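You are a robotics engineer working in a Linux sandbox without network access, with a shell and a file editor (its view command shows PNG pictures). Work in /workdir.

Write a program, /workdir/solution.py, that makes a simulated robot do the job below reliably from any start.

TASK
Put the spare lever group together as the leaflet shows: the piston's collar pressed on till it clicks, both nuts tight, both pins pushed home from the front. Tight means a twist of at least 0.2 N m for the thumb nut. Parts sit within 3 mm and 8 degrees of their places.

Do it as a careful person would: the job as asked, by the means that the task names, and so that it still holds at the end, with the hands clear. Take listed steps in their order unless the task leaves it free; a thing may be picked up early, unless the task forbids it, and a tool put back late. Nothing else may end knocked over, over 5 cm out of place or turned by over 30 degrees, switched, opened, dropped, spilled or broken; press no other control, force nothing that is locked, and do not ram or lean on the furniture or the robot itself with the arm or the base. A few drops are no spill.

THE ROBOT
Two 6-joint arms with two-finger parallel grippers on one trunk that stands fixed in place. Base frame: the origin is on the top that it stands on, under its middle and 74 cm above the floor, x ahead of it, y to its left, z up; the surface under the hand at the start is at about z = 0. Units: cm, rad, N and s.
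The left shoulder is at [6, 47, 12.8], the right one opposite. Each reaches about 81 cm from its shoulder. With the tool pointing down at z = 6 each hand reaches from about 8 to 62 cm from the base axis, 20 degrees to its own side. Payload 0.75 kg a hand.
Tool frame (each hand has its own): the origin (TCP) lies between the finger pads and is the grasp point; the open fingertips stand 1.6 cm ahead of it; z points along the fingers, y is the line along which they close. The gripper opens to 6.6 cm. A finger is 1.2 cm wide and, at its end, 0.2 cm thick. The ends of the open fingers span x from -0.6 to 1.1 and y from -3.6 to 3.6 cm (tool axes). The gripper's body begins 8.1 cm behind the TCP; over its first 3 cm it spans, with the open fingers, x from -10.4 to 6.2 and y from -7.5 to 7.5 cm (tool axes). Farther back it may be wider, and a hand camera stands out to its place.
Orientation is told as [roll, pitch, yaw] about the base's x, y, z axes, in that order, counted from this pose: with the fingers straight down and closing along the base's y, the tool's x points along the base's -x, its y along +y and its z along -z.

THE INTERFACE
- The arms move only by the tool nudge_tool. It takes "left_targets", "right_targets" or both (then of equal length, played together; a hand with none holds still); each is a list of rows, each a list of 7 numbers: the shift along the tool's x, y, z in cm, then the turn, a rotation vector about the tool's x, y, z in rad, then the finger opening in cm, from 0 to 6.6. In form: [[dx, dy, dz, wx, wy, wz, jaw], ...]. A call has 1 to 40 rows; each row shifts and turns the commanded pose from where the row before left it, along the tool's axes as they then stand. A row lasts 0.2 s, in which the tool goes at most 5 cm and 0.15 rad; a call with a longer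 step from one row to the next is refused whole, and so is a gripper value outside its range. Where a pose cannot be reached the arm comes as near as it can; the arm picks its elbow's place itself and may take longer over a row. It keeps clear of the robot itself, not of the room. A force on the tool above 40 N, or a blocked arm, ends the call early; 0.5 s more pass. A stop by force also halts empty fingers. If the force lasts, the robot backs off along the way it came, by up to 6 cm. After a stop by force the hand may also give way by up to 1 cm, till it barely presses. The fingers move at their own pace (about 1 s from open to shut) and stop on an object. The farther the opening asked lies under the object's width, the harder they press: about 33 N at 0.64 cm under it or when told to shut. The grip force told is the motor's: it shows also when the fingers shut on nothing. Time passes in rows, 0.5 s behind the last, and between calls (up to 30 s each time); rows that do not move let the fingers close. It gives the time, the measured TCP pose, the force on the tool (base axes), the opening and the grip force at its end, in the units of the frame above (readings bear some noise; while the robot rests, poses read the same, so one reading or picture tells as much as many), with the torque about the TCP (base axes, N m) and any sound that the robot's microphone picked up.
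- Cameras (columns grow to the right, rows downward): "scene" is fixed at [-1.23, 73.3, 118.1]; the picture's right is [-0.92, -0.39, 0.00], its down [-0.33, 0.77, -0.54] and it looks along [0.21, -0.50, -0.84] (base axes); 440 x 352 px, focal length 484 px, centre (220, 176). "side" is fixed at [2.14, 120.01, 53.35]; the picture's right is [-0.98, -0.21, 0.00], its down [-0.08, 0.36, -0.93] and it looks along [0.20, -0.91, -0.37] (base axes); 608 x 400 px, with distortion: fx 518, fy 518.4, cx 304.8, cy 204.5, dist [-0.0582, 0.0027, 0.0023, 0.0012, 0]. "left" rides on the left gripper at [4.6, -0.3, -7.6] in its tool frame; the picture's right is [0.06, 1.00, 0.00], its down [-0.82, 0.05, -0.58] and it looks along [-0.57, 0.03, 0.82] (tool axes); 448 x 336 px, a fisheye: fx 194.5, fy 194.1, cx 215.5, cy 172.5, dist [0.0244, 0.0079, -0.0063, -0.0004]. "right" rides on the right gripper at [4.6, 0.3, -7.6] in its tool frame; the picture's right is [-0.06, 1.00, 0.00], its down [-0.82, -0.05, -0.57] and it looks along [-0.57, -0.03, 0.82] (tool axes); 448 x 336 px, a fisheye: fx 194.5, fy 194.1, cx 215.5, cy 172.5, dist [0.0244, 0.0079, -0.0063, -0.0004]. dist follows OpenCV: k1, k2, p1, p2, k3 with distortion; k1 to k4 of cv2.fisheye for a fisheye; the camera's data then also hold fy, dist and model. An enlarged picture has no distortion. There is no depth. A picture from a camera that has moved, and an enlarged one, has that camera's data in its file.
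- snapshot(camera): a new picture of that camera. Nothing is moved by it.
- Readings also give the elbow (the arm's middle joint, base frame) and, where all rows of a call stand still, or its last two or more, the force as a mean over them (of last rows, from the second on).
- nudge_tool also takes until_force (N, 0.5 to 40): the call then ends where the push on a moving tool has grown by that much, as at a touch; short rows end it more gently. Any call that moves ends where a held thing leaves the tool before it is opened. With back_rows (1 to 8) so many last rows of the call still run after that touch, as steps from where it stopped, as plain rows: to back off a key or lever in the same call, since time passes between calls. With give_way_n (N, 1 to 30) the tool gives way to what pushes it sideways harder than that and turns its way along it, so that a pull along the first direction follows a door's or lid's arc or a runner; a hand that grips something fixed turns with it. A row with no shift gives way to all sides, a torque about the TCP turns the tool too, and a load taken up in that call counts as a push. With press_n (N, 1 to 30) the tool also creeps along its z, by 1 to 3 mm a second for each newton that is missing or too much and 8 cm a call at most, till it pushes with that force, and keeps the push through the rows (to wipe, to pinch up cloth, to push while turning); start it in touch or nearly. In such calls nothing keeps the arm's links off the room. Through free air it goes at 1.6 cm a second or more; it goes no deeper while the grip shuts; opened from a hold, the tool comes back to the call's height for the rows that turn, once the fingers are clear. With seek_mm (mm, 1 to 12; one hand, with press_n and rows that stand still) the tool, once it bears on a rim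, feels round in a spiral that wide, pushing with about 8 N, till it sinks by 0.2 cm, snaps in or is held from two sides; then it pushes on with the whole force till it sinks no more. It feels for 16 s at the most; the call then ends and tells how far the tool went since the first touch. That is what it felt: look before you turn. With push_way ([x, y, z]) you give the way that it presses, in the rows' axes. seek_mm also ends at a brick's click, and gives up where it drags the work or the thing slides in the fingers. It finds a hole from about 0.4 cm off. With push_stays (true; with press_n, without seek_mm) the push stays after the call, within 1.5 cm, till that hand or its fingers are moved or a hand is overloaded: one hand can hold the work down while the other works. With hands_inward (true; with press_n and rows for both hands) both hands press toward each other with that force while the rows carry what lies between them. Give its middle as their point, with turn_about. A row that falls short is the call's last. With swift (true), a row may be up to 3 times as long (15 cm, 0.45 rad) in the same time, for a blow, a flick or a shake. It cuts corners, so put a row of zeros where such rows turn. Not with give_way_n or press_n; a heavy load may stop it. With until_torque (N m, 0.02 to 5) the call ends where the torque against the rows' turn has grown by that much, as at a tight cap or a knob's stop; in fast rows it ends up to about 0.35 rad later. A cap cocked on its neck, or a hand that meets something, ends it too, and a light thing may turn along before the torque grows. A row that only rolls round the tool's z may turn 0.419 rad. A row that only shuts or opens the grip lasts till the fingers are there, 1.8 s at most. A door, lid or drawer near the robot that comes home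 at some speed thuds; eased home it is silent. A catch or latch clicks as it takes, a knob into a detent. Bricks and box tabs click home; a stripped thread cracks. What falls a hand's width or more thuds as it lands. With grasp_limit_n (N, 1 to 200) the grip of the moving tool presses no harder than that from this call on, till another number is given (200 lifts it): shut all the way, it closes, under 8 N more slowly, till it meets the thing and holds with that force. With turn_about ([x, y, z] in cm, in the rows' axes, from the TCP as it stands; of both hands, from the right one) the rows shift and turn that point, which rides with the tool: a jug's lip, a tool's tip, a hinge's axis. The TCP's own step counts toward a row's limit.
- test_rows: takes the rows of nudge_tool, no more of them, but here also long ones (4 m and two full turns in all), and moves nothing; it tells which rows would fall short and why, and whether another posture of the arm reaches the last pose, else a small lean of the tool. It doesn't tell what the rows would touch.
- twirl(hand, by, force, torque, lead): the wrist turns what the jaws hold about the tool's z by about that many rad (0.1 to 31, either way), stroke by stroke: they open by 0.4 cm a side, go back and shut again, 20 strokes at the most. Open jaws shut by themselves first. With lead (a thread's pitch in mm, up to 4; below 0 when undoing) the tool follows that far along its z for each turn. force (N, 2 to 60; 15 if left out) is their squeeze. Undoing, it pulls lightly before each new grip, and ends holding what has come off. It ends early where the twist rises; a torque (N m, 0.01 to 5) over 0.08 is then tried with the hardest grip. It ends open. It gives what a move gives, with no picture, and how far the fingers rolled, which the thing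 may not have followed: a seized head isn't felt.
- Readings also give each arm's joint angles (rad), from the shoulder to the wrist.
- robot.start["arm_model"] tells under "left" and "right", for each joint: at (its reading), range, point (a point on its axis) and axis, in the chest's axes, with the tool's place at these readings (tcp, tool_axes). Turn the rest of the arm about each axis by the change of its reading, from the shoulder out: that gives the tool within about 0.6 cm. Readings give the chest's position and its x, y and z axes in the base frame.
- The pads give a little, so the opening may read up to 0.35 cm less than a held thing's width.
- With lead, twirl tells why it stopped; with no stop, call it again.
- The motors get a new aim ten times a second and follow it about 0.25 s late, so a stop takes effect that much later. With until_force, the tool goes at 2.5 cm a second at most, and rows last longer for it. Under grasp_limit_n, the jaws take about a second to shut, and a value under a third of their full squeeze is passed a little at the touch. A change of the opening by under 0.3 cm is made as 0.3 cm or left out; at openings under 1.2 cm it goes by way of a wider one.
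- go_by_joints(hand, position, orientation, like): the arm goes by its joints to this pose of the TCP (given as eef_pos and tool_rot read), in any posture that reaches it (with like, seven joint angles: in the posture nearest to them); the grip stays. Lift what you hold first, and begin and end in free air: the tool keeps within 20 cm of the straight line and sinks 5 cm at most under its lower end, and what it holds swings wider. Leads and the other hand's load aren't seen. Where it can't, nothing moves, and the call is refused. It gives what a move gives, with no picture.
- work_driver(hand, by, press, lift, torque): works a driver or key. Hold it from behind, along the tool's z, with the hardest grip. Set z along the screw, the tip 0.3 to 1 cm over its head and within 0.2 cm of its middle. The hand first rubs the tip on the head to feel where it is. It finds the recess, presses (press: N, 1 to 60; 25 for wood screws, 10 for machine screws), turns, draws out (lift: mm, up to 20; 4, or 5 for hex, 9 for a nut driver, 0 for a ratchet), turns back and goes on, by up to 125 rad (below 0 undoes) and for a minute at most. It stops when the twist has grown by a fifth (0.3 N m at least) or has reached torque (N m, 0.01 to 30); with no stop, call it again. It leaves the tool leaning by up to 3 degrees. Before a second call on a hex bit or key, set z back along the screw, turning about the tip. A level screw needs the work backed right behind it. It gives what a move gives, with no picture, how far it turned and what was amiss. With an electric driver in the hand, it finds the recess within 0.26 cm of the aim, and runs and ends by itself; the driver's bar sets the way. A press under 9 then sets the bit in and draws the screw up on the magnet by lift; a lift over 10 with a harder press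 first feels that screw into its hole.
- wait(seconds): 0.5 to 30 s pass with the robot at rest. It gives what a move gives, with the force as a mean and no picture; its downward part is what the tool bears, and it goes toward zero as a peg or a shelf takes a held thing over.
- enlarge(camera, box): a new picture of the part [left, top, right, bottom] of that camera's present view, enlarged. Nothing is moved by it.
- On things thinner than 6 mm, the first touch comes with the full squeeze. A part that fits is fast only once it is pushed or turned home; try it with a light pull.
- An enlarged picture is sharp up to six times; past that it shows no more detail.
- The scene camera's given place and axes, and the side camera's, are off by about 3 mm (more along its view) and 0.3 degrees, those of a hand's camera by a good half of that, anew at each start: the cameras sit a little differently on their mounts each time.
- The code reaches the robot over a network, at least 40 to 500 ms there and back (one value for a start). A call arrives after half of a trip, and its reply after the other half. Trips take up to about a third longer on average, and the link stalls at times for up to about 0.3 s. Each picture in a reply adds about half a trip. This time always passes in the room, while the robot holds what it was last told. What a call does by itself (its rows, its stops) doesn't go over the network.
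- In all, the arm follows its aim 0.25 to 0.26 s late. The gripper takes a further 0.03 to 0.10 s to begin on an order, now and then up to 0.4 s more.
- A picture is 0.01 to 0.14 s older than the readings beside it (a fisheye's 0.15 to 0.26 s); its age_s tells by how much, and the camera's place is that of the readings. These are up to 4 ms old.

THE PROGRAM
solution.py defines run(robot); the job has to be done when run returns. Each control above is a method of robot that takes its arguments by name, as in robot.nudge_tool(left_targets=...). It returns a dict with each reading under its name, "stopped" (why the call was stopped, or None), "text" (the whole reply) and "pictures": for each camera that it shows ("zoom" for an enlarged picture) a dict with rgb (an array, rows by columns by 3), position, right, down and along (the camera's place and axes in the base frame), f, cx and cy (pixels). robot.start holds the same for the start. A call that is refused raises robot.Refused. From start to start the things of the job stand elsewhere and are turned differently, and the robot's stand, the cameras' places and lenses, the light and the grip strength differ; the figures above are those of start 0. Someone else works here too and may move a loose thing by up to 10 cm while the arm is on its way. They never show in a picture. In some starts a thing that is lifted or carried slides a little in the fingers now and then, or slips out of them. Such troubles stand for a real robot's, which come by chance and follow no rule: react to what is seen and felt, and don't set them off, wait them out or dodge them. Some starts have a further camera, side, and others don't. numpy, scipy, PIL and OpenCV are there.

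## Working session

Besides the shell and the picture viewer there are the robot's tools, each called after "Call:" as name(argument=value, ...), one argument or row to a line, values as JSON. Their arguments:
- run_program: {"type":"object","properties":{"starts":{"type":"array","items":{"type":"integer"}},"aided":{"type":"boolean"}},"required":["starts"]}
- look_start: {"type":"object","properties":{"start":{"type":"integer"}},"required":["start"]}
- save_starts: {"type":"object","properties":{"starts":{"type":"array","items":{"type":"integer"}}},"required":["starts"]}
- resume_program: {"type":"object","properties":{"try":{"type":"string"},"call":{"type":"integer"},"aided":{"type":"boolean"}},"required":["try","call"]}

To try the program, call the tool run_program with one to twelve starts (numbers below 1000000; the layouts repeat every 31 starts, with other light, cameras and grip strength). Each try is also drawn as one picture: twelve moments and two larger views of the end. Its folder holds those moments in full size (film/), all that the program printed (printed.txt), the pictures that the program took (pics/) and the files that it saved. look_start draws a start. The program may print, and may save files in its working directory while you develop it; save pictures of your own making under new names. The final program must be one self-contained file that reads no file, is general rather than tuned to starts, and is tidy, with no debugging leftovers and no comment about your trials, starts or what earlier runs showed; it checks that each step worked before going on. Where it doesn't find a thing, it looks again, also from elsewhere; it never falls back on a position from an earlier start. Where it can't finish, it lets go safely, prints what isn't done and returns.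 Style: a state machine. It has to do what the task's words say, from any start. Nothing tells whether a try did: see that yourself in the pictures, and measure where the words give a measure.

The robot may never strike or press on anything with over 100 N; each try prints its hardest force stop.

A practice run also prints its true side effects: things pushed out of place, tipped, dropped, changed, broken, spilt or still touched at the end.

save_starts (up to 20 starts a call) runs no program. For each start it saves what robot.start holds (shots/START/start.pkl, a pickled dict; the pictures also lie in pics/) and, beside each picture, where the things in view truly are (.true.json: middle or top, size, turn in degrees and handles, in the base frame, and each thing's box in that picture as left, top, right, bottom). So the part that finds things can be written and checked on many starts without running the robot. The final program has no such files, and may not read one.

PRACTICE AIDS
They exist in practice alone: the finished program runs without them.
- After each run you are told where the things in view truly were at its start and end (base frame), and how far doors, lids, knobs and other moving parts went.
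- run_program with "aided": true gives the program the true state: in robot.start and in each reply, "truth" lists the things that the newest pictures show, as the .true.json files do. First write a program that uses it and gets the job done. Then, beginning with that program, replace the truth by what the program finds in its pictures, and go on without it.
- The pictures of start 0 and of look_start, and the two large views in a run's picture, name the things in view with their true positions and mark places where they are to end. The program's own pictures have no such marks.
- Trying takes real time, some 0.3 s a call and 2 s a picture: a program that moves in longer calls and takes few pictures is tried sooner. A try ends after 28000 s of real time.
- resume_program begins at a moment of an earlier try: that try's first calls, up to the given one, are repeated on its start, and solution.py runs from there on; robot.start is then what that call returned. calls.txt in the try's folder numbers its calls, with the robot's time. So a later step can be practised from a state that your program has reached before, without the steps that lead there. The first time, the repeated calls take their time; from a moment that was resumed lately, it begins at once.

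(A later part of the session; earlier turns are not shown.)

Call:
run_program(
  starts=[240,241,242,243,244,245,246,247,248,249,250,251],
  aided=true,
)

```text
start 240: the program ran to its end; ended at 161 s after 114 calls; force stops 0; side effects: none; picture: runs/068_start240/film.png
truly, at the start (base frame, cm): spare group head middle [35.9, -0.7, 7.9], turned -84.0 degrees; cylinder liner middle [49.5, -5.7, 3.2], turned -84.0 degrees; piston middle [45.9, 28.4, 6.4], turned -107.0 degrees; piston seal middle [28.1, 30.2, 0.4], turned -98.0 degrees; piston seal middle [19.8, 4.3, 0.4], turned 119.0 degrees; spacer ring middle [48.8, 4.2, 0.4], turned -83.0 degrees; cylinder cover middle [29.5, -24.6, 2.3], turned -104.0 degrees; hand lever middle [39.0, -33.8, 3.9], turned -104.0 degrees; cross pin middle [29.9, -34.5, 3.4], turned -104.0 degrees; cross pin middle [28.7, -39.3, 3.4], turned -104.0 degrees; piston collar middle [33.4, 18.5, 0.8], turned -104.0 degrees; thumb nut middle [22.4, -30.8, 1.6], turned -18.0 degrees; thumb nut middle [19.0, -37.4, 1.6], turned -104.0 degrees; parts board middle [30.3, -31.5, 2.4], turned -104.0 degrees; mill crank middle [41.6, 39.2, 16.3], turned -90.0 degrees; lever group leaflet middle [64.2, -6.6, 13.3], turned -90.0 degrees
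truly, at the end (base frame, cm): spare group head middle [35.9, -0.7, 7.9], turned -84.0 degrees; cylinder liner middle [44.4, 2.7, 2.8], turned 23.0 degrees; piston middle [45.9, 28.4, 6.4], turned -107.0 degrees; piston seal middle [28.1, 30.2, 0.4], turned -98.0 degrees; piston seal middle [19.8, 4.3, 0.4], turned 119.0 degrees; spacer ring middle [48.8, 4.2, 0.4], turned -83.0 degrees; cylinder cover middle [29.5, -24.6, 2.3], turned -104.0 degrees; hand lever middle [39.0, -33.8, 3.9], turned -104.0 degrees; cross pin middle [29.9, -34.5, 3.4], turned -104.0 degrees; cross pin middle [28.7, -39.3, 3.4], turned -104.0 degrees; piston collar middle [33.4, 18.5, 0.8], turned -104.0 degrees; thumb nut middle [22.4, -30.8, 1.6], turned -18.0 degrees; thumb nut middle [19.0, -37.4, 1.6], turned -104.0 degrees; crank nut middle [41.6, 43.4, 16.3], turned -90.0 degrees; mill crank middle [41.6, 39.2, 16.3], turned -90.0 degrees; mill hopper middle [41.6, 43.4, 11.5], turned -90.0 degrees
[112] T: put the liner in: no grip for the liner
[112] T: put the liner in: no grip for the liner
[112] T: put the liner in: no grip for the liner
[114] Not done: put the liner in; put the piston in; put the first seal on; put the spacer ring on; put the sec
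drops 1
calls 114 t 161.4 real 474 cpu 99

start 241: the program ran to its end; ended at 357 s after 228 calls; force stops 0; side effects: none; picture: runs/068_start241/film.png
truly, at the start (base frame, cm): spare group head middle [34.7, -3.8, 7.9], turned -90.0 degrees; cylinder liner middle [46.8, -2.1, 3.2], turned -136.0 degrees; piston middle [48.5, 20.4, 6.4], turned -105.0 degrees; piston seal middle [46.8, 7.7, 0.4], turned -82.0 degrees; piston seal middle [19.0, -8.4, 0.4], turned -43.0 degrees; spacer ring middle [30.5, 23.7, 0.4], turned 90.0 degrees; cylinder cover middle [29.0, -24.5, 2.3], turned -96.0 degrees; hand lever middle [39.8, -32.1, 3.9], turned -96.0 degrees; cross pin middle [30.9, -34.2, 3.4], turned -96.0 degrees; cross pin middle [30.5, -39.2, 3.4], turned -96.0 degrees; piston collar middle [40.6, 18.2, 0.8], turned -119.0 degrees; thumb nut middle [21.2, -32.7, 1.6], turned -96.0 degrees; thumb nut middle [20.6, -38.7, 1.6], turned -96.0 degrees; crank nut middle [41.6, 43.4, 16.3], turned -90.0 degrees; mill crank middle [41.6, 39.2, 16.3], turned -90.0 degrees; mill hopper middle [41.6, 43.4, 11.5], turned -90.0 degrees
truly, at the end (base frame, cm): spare group head middle [34.7, -3.8, 7.9], turned -90.0 degrees; cylinder liner middle [17.7, 9.7, 3.2], turned -3.0 degrees; piston middle [48.5, 20.4, 6.4], turned -105.0 degrees; piston seal middle [46.8, 7.7, 0.4], turned -82.0 degrees; piston seal middle [19.0, -8.4, 0.4], turned -43.0 degrees; spacer ring middle [30.5, 23.7, 0.4], turned 90.0 degrees; cylinder cover middle [29.0, -24.5, 2.3], turned -96.0 degrees; hand lever middle [39.8, -32.1, 3.9], turned -96.0 degrees; cross pin middle [30.9, -34.2, 3.4], turned -96.0 degrees; cross pin middle [30.5, -39.2, 3.4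], turned -96.0 degrees; piston collar middle [40.6, 18.2, 0.8], turned -119.0 degrees; thumb nut middle [21.2, -32.7, 1.6], turned -96.0 degrees; thumb nut middle [20.6, -38.7, 1.6], turned -96.0 degrees; crank nut middle [41.6, 43.4, 16.3], turned -90.0 degrees; mill crank middle [41.6, 39.2, 16.3], turned -90.0 degrees; mill hopper middle [41.6, 43.4, 11.5], turned -90.0 degrees
[228] Not done: put the liner in; put the piston in; put the first seal on; put the spacer ring on; put the sec
drops 2
calls 228 t 356.8 real 381 cpu 56

start 242: the program ran to its end; ended at 450 s after 416 calls; force stops 0; side effects: lg liner is still touched; picture: runs/068_start242/film.png
truly, at the start (base frame, cm): spare group head middle [46.1, 2.4, 7.9], turned 91.0 degrees; cylinder liner middle [30.1, -3.8, 3.2], turned 19.0 degrees; piston middle [45.8, 25.0, 6.4], turned -109.0 degrees; piston seal middle [23.2, 25.9, 0.4], turned 177.0 degrees; piston seal middle [20.9, 3.6, 0.4], turned 124.0 degrees; spacer ring middle [43.3, 17.8, 0.4], turned 10.0 degrees; cylinder cover middle [24.6, -28.6, 2.3], turned -60.0 degrees; hand lever middle [37.9, -28.6, 3.9], turned -60.0 degrees; cross pin middle [31.8, -35.4, 3.4], turned -60.0 degrees; cross pin middle [34.3, -39.7, 3.4], turned -60.0 degrees; piston collar middle [34.4, 13.0, 0.8], turned 103.0 degrees; thumb nut middle [23.0, -39.9, 1.6], turned -60.0 degrees; thumb nut middle [26.0, -45.1, 1.6], turned -60.0 degrees; parts board middle [30.0, -33.0, 2.4], turned -60.0 degrees; mill crank middle [41.6, 39.2, 16.3], turned -90.0 degrees; lever group leaflet middle [64.6, -6.4, 13.3], turned -91.0 degrees
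truly, at the end (base frame, cm): spare group head middle [44.2, -0.3, 7.9], turned 79.0 degrees; cylinder liner middle [6.8, -33.8, 2.8], turned 78.0 degrees; piston middle [45.8, 25.0, 6.4], turned -109.0 degrees; piston seal middle [23.2, 25.9, 0.4], turned 177.0 degrees; piston seal middle [20.4, 4.1, 0.4], turned 122.0 degrees; spacer ring middle [43.3, 17.8, 0.4], turned 10.0 degrees; cylinder cover middle [24.6, -28.6, 2.3], turned -60.0 degrees; hand lever middle [37.9, -28.6, 3.9], turned -60.0 degrees; cross pin middle [31.8, -35.4, 3.4], turned -60.0 degrees; cross pin middle [34.3, -39.7, 3.4], turned -60.0 degrees; piston collar middle [34.4, 13.0, 0.8], turned 103.0 degrees; thumb nut middle [23.0, -39.9, 1.6], turned -60.0 degrees; thumb nut middle [26.0, -45.1, 1.6], turned -60.0 degrees; crank nut middle [41.6, 43.4, 16.3], turned -90.0 degrees; mill crank middle [41.6, 39.2, 16.3], turned -90.0 degrees; mill hopper middle [41.6, 43.4, 11.5], turned -90.0 degrees
[116] T: put the liner in: the liner is not where it was
[287] T: put the liner in: not found: liner
[414] T: put the liner in: not found: liner
[416] Not done: put the liner in; put the piston in; put the first seal on; put the spacer ring on; put the sec
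drops 2
calls 416 t 450.0 real 587 cpu 101

start 243: the program ran to its end; ended at 471 s after 476 calls; force stops 0; side effects: none; picture: runs/068_start243/film.png
truly, at the start (base frame, cm): spare group head middle [30.5, 3.4, 7.9], turned -97.0 degrees; cylinder liner middle [40.3, 21.3, 3.2], turned -108.0 degrees; piston middle [43.5, 34.2, 6.4], turned 19.0 degrees; piston seal middle [14.7, 12.0, 0.4], turned 95.0 degrees; piston seal middle [13.2, 26.6, 0.4], turned -2.0 degrees; spacer ring middle [26.4, 35.5, 0.4], turned -110.0 degrees; cylinder cover middle [27.0, -18.6, 2.3], turned -90.0 degrees; hand lever middle [38.5, -25.2, 3.9], turned -90.0 degrees; cross pin middle [29.9, -28.1, 3.4], turned -90.0 degrees; cross pin middle [29.9, -33.1, 3.4], turned -90.0 degrees; piston collar middle [24.8, 23.4, 0.8], turned -59.0 degrees; thumb nut middle [20.0, -27.6, 1.6], turned -90.0 degrees; thumb nut middle [20.0, -33.6, 1.6], turned -90.0 degrees; lever group leaflet middle [56.8, 1.5, 13.3], turned -89.0 degrees; parts board middle [29.5, -25.1, 2.4], turned -90.0 degrees
truly, at the end (base frame, cm): spare group head middle [30.5, 3.4, 7.9], turned -97.0 degrees; cylinder liner middle [5.9, 32.3, 2.8], turned -21.0 degrees; piston middle [43.5, 34.2, 6.4], turned 19.0 degrees; piston seal middle [14.7, 12.0, 0.4], turned 95.0 degrees; piston seal middle [13.2, 26.6, 0.4], turned -2.0 degrees; spacer ring middle [26.4, 35.5, 0.4], turned -110.0 degrees; cylinder cover middle [27.0, -18.6, 2.3], turned -90.0 degrees; hand lever middle [38.5, -25.2, 3.9], turned -90.0 degrees; cross pin middle [29.9, -28.1, 3.4], turned -90.0 degrees; cross pin middle [29.9, -33.1, 3.4], turned -90.0 degrees; piston collar middle [24.8, 23.4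, 0.8], turned -59.0 degrees; thumb nut middle [20.0, -27.6, 1.6], turned -90.0 degrees; thumb nut middle [20.0, -33.6, 1.6], turned -90.0 degrees; mill crank middle [36.6, 49.2, 16.3], turned -90.0 degrees; crank nut middle [36.6, 53.4, 16.3], turned -90.0 degrees; mill hopper middle [36.6, 53.4, 11.5], turned -90.0 degrees
[234] T: put the liner in: not found: liner
[356] T: put the liner in: not found: liner
[474] T: put the liner in: not found: liner
[476] Not done: put the liner in; put the piston in; put the first seal on; put the spacer ring on; put the sec
drops 1
calls 476 t 470.7 real 640 cpu 121

start 244: the program ran to its end; ended at 361 s after 258 calls; force stops 1, the hardest at 40 N; side effects: none; picture: runs/068_start244/film.png
truly, at the start (base frame, cm): spare group head middle [27.1, -0.5, 7.9], turned 177.0 degrees; cylinder liner middle [41.5, 16.3, 3.2], turned 63.0 degrees; piston middle [42.5, 25.5, 6.4], turned -111.0 degrees; piston seal middle [23.5, 39.2, 0.4], turned -142.0 degrees; piston seal middle [16.3, 16.6, 0.4], turned -166.0 degrees; spacer ring middle [30.7, 26.1, 0.4], turned 108.0 degrees; cylinder cover middle [25.3, -17.4, 2.3], turned -88.0 degrees; hand lever middle [37.0, -23.6, 3.9], turned -88.0 degrees; cross pin middle [28.4, -26.8, 3.4], turned -88.0 degrees; cross pin middle [28.6, -31.8, 3.4], turned -88.0 degrees; piston collar middle [30.9, 12.6, 0.8], turned 46.0 degrees; thumb nut middle [19.6, -25.0, 1.6], turned 177.0 degrees; thumb nut middle [20.0, -34.3, 1.6], turned -102.0 degrees; parts board middle [28.0, -23.8, 2.4], turned -88.0 degrees; lever group leaflet middle [59.2, 3.4, 13.3], turned -90.0 degrees
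truly, at the end (base frame, cm): spare group head middle [27.1, -0.5, 7.9], turned 177.0 degrees; cylinder liner middle [30.7, 7.3, 2.8], turned 90.0 degrees; piston middle [42.5, 25.5, 6.4], turned -111.0 degrees; piston seal middle [23.5, 39.2, 0.4], turned -142.0 degrees; piston seal middle [16.3, 16.6, 0.4], turned -166.0 degrees; spacer ring middle [30.7, 26.1, 0.4], turned 108.0 degrees; cylinder cover middle [25.3, -17.4, 2.3], turned -88.0 degrees; hand lever middle [37.0, -23.6, 3.9], turned -88.0 degrees; cross pin middle [28.4, -26.8, 3.4], turned -88.0 degrees; cross pin middle [28.6, -31.8, 3.4], turned -88.0 degrees; piston collar middle [9.2, 10.7, 0.8], turned -28.0 degrees; thumb nut middle [19.6, -25.0, 1.6], turned 177.0 degrees; thumb nut middle [20.0, -34.3, 1.6], turned -102.0 degrees; mill crank middle [36.6, 49.2, 16.3], turned -90.0 degrees; crank nut middle [36.6, 53.4, 16.3], turned -90.0 degrees; mill hopper middle [36.6, 53.4, 11.5], turned -90.0 degrees
[242] T: put the liner in: the left arm stopped in row 11 (left hand): the held thing left the tool; the comman
[255] T: put the liner in: the left arm stopped in row 10 (left hand): the force on the tool passed its limit a
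[256] T: put the liner in: no grip for the liner
[258] Not done: put the liner in; put the piston in; put the first seal on; put the spacer ring on; put the sec
drops 2
calls 258 t 361.1 real 498 cpu 91

start 245: the program ran to its end; ended at 1920 s after 1161 calls; force stops 0; side effects: lg collar was dropped, not set down; lg spacer was dropped, not set down; lg lever was dropped, not set down; lg piston was dropped, not set down; lg cover was dropped, not set down; picture: runs/068_start245/film.png
truly, at the start (base frame, cm): spare group head middle [24.3, -4.6, 7.9], turned 2.0 degrees; cylinder liner middle [12.3, 10.4, 3.2], turned 110.0 degrees; piston middle [43.8, 22.2, 6.4], turned -31.0 degrees; piston seal middle [19.8, 20.1, 0.4], turned 170.0 degrees; piston seal middle [25.1, 10.8, 0.4], turned -3.0 degrees; spacer ring middle [40.8, -4.0, 0.4], turned 131.0 degrees; cylinder cover middle [22.7, -19.9, 2.3], turned -89.0 degrees; hand lever middle [34.3, -26.3, 3.9], turned -89.0 degrees; cross pin middle [25.8, -29.4, 3.4], turned -89.0 degrees; cross pin middle [25.9, -34.4, 3.4], turned -89.0 degrees; piston collar middle [31.7, 21.1, 0.8], turned 137.0 degrees; thumb nut middle [15.9, -29.1, 1.6], turned -89.0 degrees; thumb nut middle [16.0, -35.1, 1.6], turned -89.0 degrees; crank nut middle [36.6, 48.4, 16.3], turned -90.0 degrees; mill crank middle [36.6, 44.2, 16.3], turned -90.0 degrees; mill hopper middle [36.6, 48.4, 11.5], turned -90.0 degrees
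truly, at the end (base frame, cm): spare group head middle [24.3, -4.6, 7.9], turned 2.0 degrees; piston middle [20.3, -4.6, 9.4], turned -178.0 degrees; cylinder cover middle [20.3, -4.7, 10.1], turned 2.0 degrees; hand lever middle [30.4, -6.8, 6.9], turned -4.0 degrees; cross pin middle [25.8, -29.4, 3.4], turned -89.0 degrees; cross pin middle [25.9, -34.4, 3.4], turned -89.0 degrees; thumb nut middle [15.9, -29.1, 1.6], turned -89.0 degrees; thumb nut middle [16.0, -35.1, 1.6], turned -89.0 degrees; crank nut middle [36.6, 48.4, 16.3], turned -90.0 degrees; mill crank middle [36.6, 44.2, 16.3], turned -90.0 degrees; mill hopper middle [36.6, 48.4, 11.5], turned -90.0 degrees; ring burr middle [36.6, 48.4, 8.0], turned -90.0 degrees; cone burr middle [36.6, 48.4, 8.6], turned -90.0 degrees; coffee mill middle [36.6, 48.4, 8.2], turned -90.0 degrees; worn cone burr middle [22.6, 41.4, 2.0], turned -90.0 degrees; scrap tray middle [21.6, 55.4, 1.0], turned -90.0 degrees
[973] T: put the lever on: not found: lever
[1066] T: put the lever on: not found: lever
[1159] T: put the lever on: not found: lever
[1161] Not done: put the lever on
drops 15
calls 1161 t 1920.2 real 1275 cpu 307

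start 246: the program ran to its end; ended at 469 s after 465 calls; force stops 0; side effects: none; picture: runs/068_start246/film.png
truly, at the start (base frame, cm): spare group head middle [31.1, 1.1, 7.9], turned -90.0 degrees; cylinder liner middle [43.3, 20.6, 3.2], turned 120.0 degrees; piston middle [33.7, 29.7, 6.4], turned -71.0 degrees; piston seal middle [15.8, 3.6, 0.4], turned -114.0 degrees; piston seal middle [13.1, -5.2, 0.4], turned -141.0 degrees; spacer ring middle [42.7, -3.2, 0.4], turned -97.0 degrees; cylinder cover middle [28.0, -21.6, 2.3], turned -99.0 degrees; hand lever middle [38.4, -29.9, 3.9], turned -99.0 degrees; cross pin middle [29.4, -31.4, 3.4], turned -99.0 degrees; cross pin middle [28.6, -36.4, 3.4], turned -99.0 degrees; piston collar middle [24.7, 19.6, 0.8], turned -86.0 degrees; thumb nut middle [20.8, -27.9, 1.6], turned 59.0 degrees; thumb nut middle [18.8, -35.3, 1.6], turned -99.0 degrees; crank nut middle [36.6, 48.4, 16.3], turned -90.0 degrees; mill crank middle [36.6, 44.2, 16.3], turned -90.0 degrees; mill hopper middle [36.6, 48.4, 11.5], turned -90.0 degrees
truly, at the end (base frame, cm): spare group head middle [31.1, 1.1, 7.9], turned -90.0 degrees; cylinder liner middle [1.0, 11.3, 3.2], turned -58.0 degrees; piston middle [33.7, 29.7, 6.4], turned -71.0 degrees; piston seal middle [15.8, 3.6, 0.4], turned -114.0 degrees; piston seal middle [13.1, -5.2, 0.4], turned -141.0 degrees; spacer ring middle [42.7, -3.2, 0.4], turned -97.0 degrees; cylinder cover middle [28.0, -21.6, 2.3], turned -99.0 degrees; hand lever middle [38.4, -29.9, 3.9], turned -99.0 degrees; cross pin middle [29.4, -31.4, 3.4], turned -99.0 degrees; cross pin middle [28.6, -36.4, 3.4], turned -99.0 degrees; piston collar middle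 [24.7, 19.6, 0.8], turned -86.0 degrees; thumb nut middle [20.8, -27.9, 1.6], turned 59.0 degrees; thumb nut middle [18.8, -35.3, 1.6], turned -99.0 degrees; crank nut middle [36.6, 48.4, 16.3], turned -90.0 degrees; mill crank middle [36.6, 44.2, 16.3], turned -90.0 degrees; mill hopper middle [36.6, 48.4, 11.5], turned -90.0 degrees
[89] T: put the liner in: the liner is not where it was
[332] T: put the liner in: not found: liner
[463] T: put the liner in: not found: liner
[465] Not done: put the liner in; put the piston in; put the first seal on; put the spacer ring on; put the sec
drops 2
calls 465 t 468.8 real 634 cpu 122

start 247: the program ran to its end; ended at 320 s after 175 calls; force stops 0; side effects: none; picture: runs/068_start247/film.png
truly, at the start (base frame, cm): spare group head middle [14.6, 24.3, 7.9], turned 166.0 degrees; cylinder liner middle [36.7, 29.6, 3.2], turned 112.0 degrees; piston middle [45.2, 30.8, 6.4], turned -100.0 degrees; piston seal middle [22.3, 39.5, 0.4], turned -91.0 degrees; piston seal middle [10.8, 1.1, 0.4], turned -136.0 degrees; spacer ring middle [33.1, 13.0, 0.4], turned 45.0 degrees; cylinder cover middle [28.0, -16.3, 2.3], turned -84.0 degrees; hand lever middle [40.2, -21.6, 3.9], turned -84.0 degrees; cross pin middle [31.9, -25.4, 3.4], turned -84.0 degrees; cross pin middle [32.5, -30.4, 3.4], turned -84.0 degrees; piston collar middle [41.0, 12.9, 0.8], turned -118.0 degrees; thumb nut middle [22.1, -26.0, 1.6], turned -84.0 degrees; thumb nut middle [22.7, -32.0, 1.6], turned -84.0 degrees; parts board middle [31.2, -22.5, 2.4], turned -84.0 degrees; mill crank middle [36.6, 49.2, 16.3], turned -90.0 degrees; lever group leaflet middle [59.3, 3.6, 13.3], turned -90.0 degrees
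truly, at the end (base frame, cm): spare group head middle [14.6, 24.3, 7.9], turned 166.0 degrees; cylinder liner middle [24.3, 2.7, 2.9], turned -80.0 degrees; piston middle [45.2, 30.8, 6.4], turned -100.0 degrees; piston seal middle [22.3, 39.5, 0.4], turned -91.0 degrees; piston seal middle [10.8, 1.1, 0.4], turned -136.0 degrees; spacer ring middle [33.1, 13.0, 0.4], turned 45.0 degrees; cylinder cover middle [28.0, -16.3, 2.3], turned -84.0 degrees; hand lever middle [40.2, -21.6, 3.9], turned -84.0 degrees; cross pin middle [31.9, -25.4, 3.4], turned -84.0 degrees; cross pin middle [32.5, -30.4, 3.4], turned -84.0 degrees; piston collar middle [41.0, 12.9, 0.8], turned -118.0 degrees; thumb nut middle [22.1, -26.0, 1.6], turned -84.0 degrees; thumb nut middle [22.7, -32.0, 1.6], turned -84.0 degrees; mill crank middle [36.6, 49.2, 16.3], turned -90.0 degrees; crank nut middle [36.6, 53.4, 16.3], turned -90.0 degrees; mill hopper middle [36.6, 53.4, 11.5], turned -90.0 degrees
[158] T: put the liner in: the liner cannot be brought to its place in this grip
[160] T: put the liner in: the liner cannot be brought to its place in this grip
[162] T: put the liner in: the liner cannot be brought to its place in this grip
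[175] Not done: put the liner in; put the piston in; put the first seal on; put the spacer ring on; put the sec
drops 1
calls 175 t 319.8 real 408 cpu 68

start 248: the program ran to its end; ended at 752 s after 596 calls; force stops 0; side effects: none; picture: runs/068_start248/film.png
truly, at the start (base frame, cm): spare group head middle [27.0, 6.0, 7.9], turned 89.0 degrees; cylinder liner middle [47.2, 15.1, 3.2], turned 58.0 degrees; piston middle [42.8, 34.7, 6.4], turned -104.0 degrees; piston seal middle [22.9, 31.2, 0.4], turned -112.0 degrees; piston seal middle [28.5, 39.6, 0.4], turned -136.0 degrees; spacer ring middle [39.2, 6.1, 0.4], turned 13.0 degrees; cylinder cover middle [29.2, -18.7, 2.3], turned -63.0 degrees; hand lever middle [42.4, -19.5, 3.9], turned -63.0 degrees; cross pin middle [36.0, -25.9, 3.4], turned -63.0 degrees; cross pin middle [38.2, -30.4, 3.4], turned -63.0 degrees; piston collar middle [34.5, 25.3, 0.8], turned -52.0 degrees; thumb nut middle [26.9, -29.9, 1.6], turned -63.0 degrees; thumb nut middle [31.8, -35.2, 1.6], turned 98.0 degrees; parts board middle [34.3, -23.4, 2.4], turned -63.0 degrees; lever group leaflet middle [64.3, 2.2, 13.3], turned -91.0 degrees
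truly, at the end (base frame, cm): spare group head middle [27.0, 6.0, 7.9], turned 89.0 degrees; cylinder liner middle [22.0, 11.5, 4.1], turned -61.0 degrees; piston middle [42.8, 34.7, 6.4], turned -104.0 degrees; piston seal middle [22.9, 31.2, 0.4], turned -112.0 degrees; piston seal middle [28.5, 39.6, 0.4], turned -136.0 degrees; spacer ring middle [39.2, 6.1, 0.4], turned 13.0 degrees; cylinder cover middle [29.2, -18.7, 2.3], turned -63.0 degrees; hand lever middle [42.4, -19.5, 3.9], turned -63.0 degrees; cross pin middle [36.0, -25.9, 3.4], turned -63.0 degrees; cross pin middle [38.2, -30.4, 3.4], turned -63.0 degrees; piston collar middle [34.5, 25.3, 0.8], turned -52.0 degrees; thumb nut middle [26.9, -29.9, 1.6], turned -63.0 degrees; thumb nut middle [31.8, -35.2, 1.6], turned 98.0 degrees; mill crank middle [41.6, 49.2, 16.3], turned -90.0 degrees; crank nut middle [41.6, 53.4, 16.3], turned -90.0 degrees; mill hopper middle [41.6, 53.4, 11.5], turned -90.0 degrees
[336] T: put the liner in: not found: liner
[470] T: put the liner in: the liner is not where it was
[594] T: put the liner in: not found: liner
[596] Not done: put the liner in; put the piston in; put the first seal on; put the spacer ring on; put the sec
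drops 2
calls 596 t 751.5 real 734 cpu 157

start 249: the program ran to its end; ended at 318 s after 208 calls; force stops 0; side effects: none; picture: runs/068_start249/film.png
truly, at the start (base frame, cm): spare group head middle [23.4, 8.9, 7.9], turned -102.0 degrees; cylinder liner middle [47.9, 23.4, 3.2], turned -120.0 degrees; piston middle [44.1, 35.9, 6.4], turned -99.0 degrees; piston seal middle [35.8, 41.3, 0.4], turned -61.0 degrees; piston seal middle [41.5, 12.2, 0.4], turned -153.0 degrees; spacer ring middle [25.0, 39.7, 0.4], turned 92.0 degrees; cylinder cover middle [36.4, -17.5, 2.3], turned -124.0 degrees; hand lever middle [42.3, -29.4, 3.9], turned -124.0 degrees; cross pin middle [33.5, -27.0, 3.4], turned -124.0 degrees; cross pin middle [30.7, -31.1, 3.4], turned -124.0 degrees; piston collar middle [37.1, 26.4, 0.8], turned -92.0 degrees; thumb nut middle [25.6, -21.1, 1.6], turned -124.0 degrees; thumb nut middle [20.6, -26.3, 1.6], turned 165.0 degrees; parts board middle [34.8, -24.3, 2.4], turned -124.0 degrees; mill crank middle [41.6, 49.2, 16.3], turned -90.0 degrees; lever group leaflet middle [64.2, 3.4, 13.3], turned -90.0 degrees
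truly, at the end (base frame, cm): spare group head middle [23.4, 8.9, 7.9], turned -102.0 degrees; cylinder liner middle [35.3, 0.2, 3.2], turned 57.0 degrees; piston middle [44.1, 35.9, 6.4], turned -99.0 degrees; piston seal middle [35.8, 41.3, 0.4], turned -61.0 degrees; piston seal middle [41.5, 12.2, 0.4], turned -153.0 degrees; spacer ring middle [25.0, 39.7, 0.4], turned 92.0 degrees; cylinder cover middle [36.4, -17.5, 2.3], turned -124.0 degrees; hand lever middle [42.3, -29.4, 3.9], turned -124.0 degrees; cross pin middle [33.5, -27.0, 3.4], turned -124.0 degrees; cross pin middle [30.7, -31.1, 3.4], turned -124.0 degrees; piston collar middle [37.1, 26.4, 0.8], turned -92.0 degrees; thumb nut middle [25.6, -21.1, 1.6], turned -124.0 degrees; thumb nut middle [20.6, -26.3, 1.6], turned 165.0 degrees; mill crank middle [41.6, 49.2, 16.3], turned -90.0 degrees; crank nut middle [41.6, 53.4, 16.3], turned -90.0 degrees; mill hopper middle [41.6, 53.4, 11.5], turned -90.0 degrees
[208] Not done: put the liner in; put the piston in; put the first seal on; put the spacer ring on; put the sec
drops 1
calls 208 t 317.8 real 387 cpu 59

start 250: the program ran to its end; ended at 521 s after 330 calls; force stops 0; side effects: none; picture: runs/068_start250/film.png
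truly, at the start (base frame, cm): spare group head middle [32.9, 3.6, 7.9], turned -80.0 degrees; cylinder liner middle [21.7, 37.9, 3.2], turned -173.0 degrees; piston middle [49.1, 34.1, 6.4], turned -100.0 degrees; piston seal middle [36.1, 32.9, 0.4], turned 53.0 degrees; piston seal middle [14.2, 13.0, 0.4], turned 41.0 degrees; spacer ring middle [47.2, 20.2, 0.4], turned -112.0 degrees; cylinder cover middle [24.7, -17.2, 2.3], turned -91.0 degrees; hand lever middle [36.1, -23.9, 3.9], turned -91.0 degrees; cross pin middle [27.4, -26.7, 3.4], turned -91.0 degrees; cross pin middle [27.4, -31.7, 3.4], turned -91.0 degrees; piston collar middle [39.5, 22.7, 0.8], turned -121.0 degrees; thumb nut middle [17.3, -24.8, 1.6], turned 13.0 degrees; thumb nut middle [17.5, -32.1, 1.6], turned -91.0 degrees; parts board middle [27.1, -23.7, 2.4], turned -91.0 degrees; lever group leaflet middle [64.5, 3.9, 13.3], turned -89.0 degrees; mill crank middle [41.6, 49.2, 16.3], turned -90.0 degrees
truly, at the end (base frame, cm): spare group head middle [32.9, 3.6, 7.9], turned -80.0 degrees; cylinder liner middle [32.2, 7.5, 6.4], turned 120.0 degrees; piston middle [55.3, 26.5, 1.7], turned 141.0 degrees; piston seal middle [36.1, 32.9, 0.4], turned 53.0 degrees; piston seal middle [14.2, 13.0, 0.4], turned 41.0 degrees; spacer ring middle [18.0, 0.2, 0.4], turned -157.0 degrees; cylinder cover middle [24.7, -17.2, 2.3], turned -91.0 degrees; hand lever middle [36.1, -23.9, 3.9], turned -91.0 degrees; cross pin middle [27.4, -26.7, 3.4], turned -91.0 degrees; cross pin middle [27.4, -31.7, 3.4], turned -91.0 degrees; piston collar middle [39.5, 22.7, 0.8], turned -121.0 degrees; thumb nut middle [17.3, -24.8, 1.6], turned 13.0 degrees; thumb nut middle [17.5, -32.1, 1.6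], turned -91.0 degrees; mill crank middle [41.6, 49.2, 16.3], turned -90.0 degrees; crank nut middle [41.6, 53.4, 16.3], turned -90.0 degrees; mill hopper middle [41.6, 53.4, 11.5], turned -90.0 degrees
[94] T: put the liner in: the liner is not where it was
[218] T: put the liner in: the left arm stopped in row 10 (left hand): the held thing left the tool; the comman
[326] T: put the piston in: no grip for the piston
[328] T: put the piston in: no grip for the piston
[328] T: put the piston in: no grip for the piston
[330] Not done: put the piston in; put the first seal on; put the spacer ring on; put the second seal on; put t
drops 3
calls 330 t 521.2 real 595 cpu 119

start 251: the program ran to its end; ended at 198 s after 147 calls; force stops 0; side effects: none; picture: runs/068_start251/film.png
truly, at the start (base frame, cm): spare group head middle [36.1, -8.2, 7.9], turned -179.0 degrees; cylinder liner middle [37.7, 19.5, 3.2], turned 19.0 degrees; piston middle [47.3, 18.3, 6.4], turned -106.0 degrees; piston seal middle [18.4, 26.0, 0.4], turned -177.0 degrees; piston seal middle [25.3, 3.7, 0.4], turned -72.0 degrees; spacer ring middle [45.9, 10.0, 0.4], turned -158.0 degrees; cylinder cover middle [27.8, -27.5, 2.3], turned -93.0 degrees; hand lever middle [39.0, -34.7, 3.9], turned -93.0 degrees; cross pin middle [30.2, -37.1, 3.4], turned -93.0 degrees; cross pin middle [30.0, -42.1, 3.4], turned -93.0 degrees; piston collar middle [38.9, 2.8, 0.8], turned -80.0 degrees; thumb nut middle [20.4, -36.2, 1.6], turned -93.0 degrees; thumb nut middle [19.3, -43.9, 1.6], turned -27.0 degrees; crank nut middle [41.6, 43.4, 16.3], turned -90.0 degrees; mill crank middle [41.6, 39.2, 16.3], turned -90.0 degrees; mill hopper middle [41.6, 43.4, 11.5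], turned -90.0 degrees
truly, at the end (base frame, cm): spare group head middle [36.1, -8.2, 7.9], turned -179.0 degrees; cylinder liner middle [48.6, 23.7, 2.9], turned 71.0 degrees; piston middle [47.3, 18.3, 6.4], turned -106.0 degrees; piston seal middle [18.4, 26.0, 0.4], turned -177.0 degrees; piston seal middle [25.3, 3.7, 0.4], turned -72.0 degrees; spacer ring middle [45.9, 10.0, 0.4], turned -158.0 degrees; cylinder cover middle [27.8, -27.5, 2.3], turned -93.0 degrees; hand lever middle [39.0, -34.7, 3.9], turned -93.0 degrees; cross pin middle [30.2, -37.1, 3.4], turned -93.0 degrees; cross pin middle [30.0, -42.1, 3.4], turned -93.0 degrees; piston collar middle [38.9, 2.8, 0.8], turned -80.0 degrees; thumb nut middle [20.4, -36.2, 1.6], turned -93.0 degrees; thumb nut middle [19.3, -43.9, 1.6], turned -27.0 degrees; crank nut middle [41.6, 43.4, 16.3], turned -90.0 degrees; mill crank middle [41.6, 39.2, 16.3], turned -90.0 degrees; mill hopper middle [41.6, 43.4, 11.5], turned -90.0 degrees
[145] T: put the liner in: no grip for the liner
[145] T: put the liner in: no grip for the liner
[145] T: put the liner in: no grip for the liner
[147] Not done: put the liner in; put the piston in; put the first seal on; put the spacer ring on; put the sec
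drops 2
calls 147 t 197.5 real 462 cpu 90
```

```bash
cd /workdir && ls && ls dev | head -80 && wc -l src/*.py && cat dev/build.py
```

```text
dev
pics
runs
shots
solution.py
src
start0
ab.py
ab2.py
ba0.py
base0.py
build.py
c1.py
c2.py
c3.py
c4.py
c5.py
cl.py
clean_0310.py
clean_0500.py
clean_0640.py
e2.py
e3.py
e4.py
e5.py
ed.py
em1.py
em2.py
expl.py
f1.py
fb.py
fin.py
fin2.py
fr1.py
fr2.py
fr3.py
fr4.py
fr5.py
fr6.py
fr7.py
fr8.py
g1.py
gate.py
gridview.py
harness.py
kin0.py
lay.py
lev.py
lg.sh
lint.py
lq.sh
lv.py
models_p.py
mont.py
n1.py
nuts.py
off.py
p1.py
pa.py
push.py
rv.py
s1.py
s2.py
s3.py
s4.py
s5.py
s6.py
s7.py
s8.py
s9.py
sb.py
slips.py
smoke.py
tb.py
tools.py
tr.py
tw.py
x1.py
x11.py
x12.py
x2.py
x3.py
x4.py
x5.py
x6.py
x7.py
x8.py
   116 src/a_geom.py
   152 src/b_shapes.py
   225 src/c_parts.py
   195 src/d_vision.py
   132 src/e_belief.py
   213 src/f_arms.py
   226 src/g_plan.py
   167 src/h_moves.py
   166 src/h_views.py
   216 src/i_cell.py
   199 src/i_find.py
   268 src/j_hands.py
   297 src/k_fit.py
   207 src/l_job.py
  2779 total
"""python3 dev/build.py [experiment.py] [KEY=value ...]: builds solution.py; with no arguments the clean one."""
import sys,glob
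src=''.join(open(f).read().rstrip('\n')+'\n\n\n' for f in sorted(glob.glob('/workdir/src/*.py'))).rstrip('\n')+'\n'
args=sys.argv[1:]
if args:
    opts={a.split('=')[0]:eval(a.split('=',1)[1]) for a in args if '=' in a}
    src+='\nDEV = '+repr(opts)+'\n'+open('/workdir/dev/harness.py').read()
    for a in args:
        if a.endswith('.py'): src+='\n'+open('/workdir/dev/'+a).read()
open('/workdir/solution.py','w').write(src)
compile(src,'solution.py','exec'); print(len(src.splitlines()),'lines')
```

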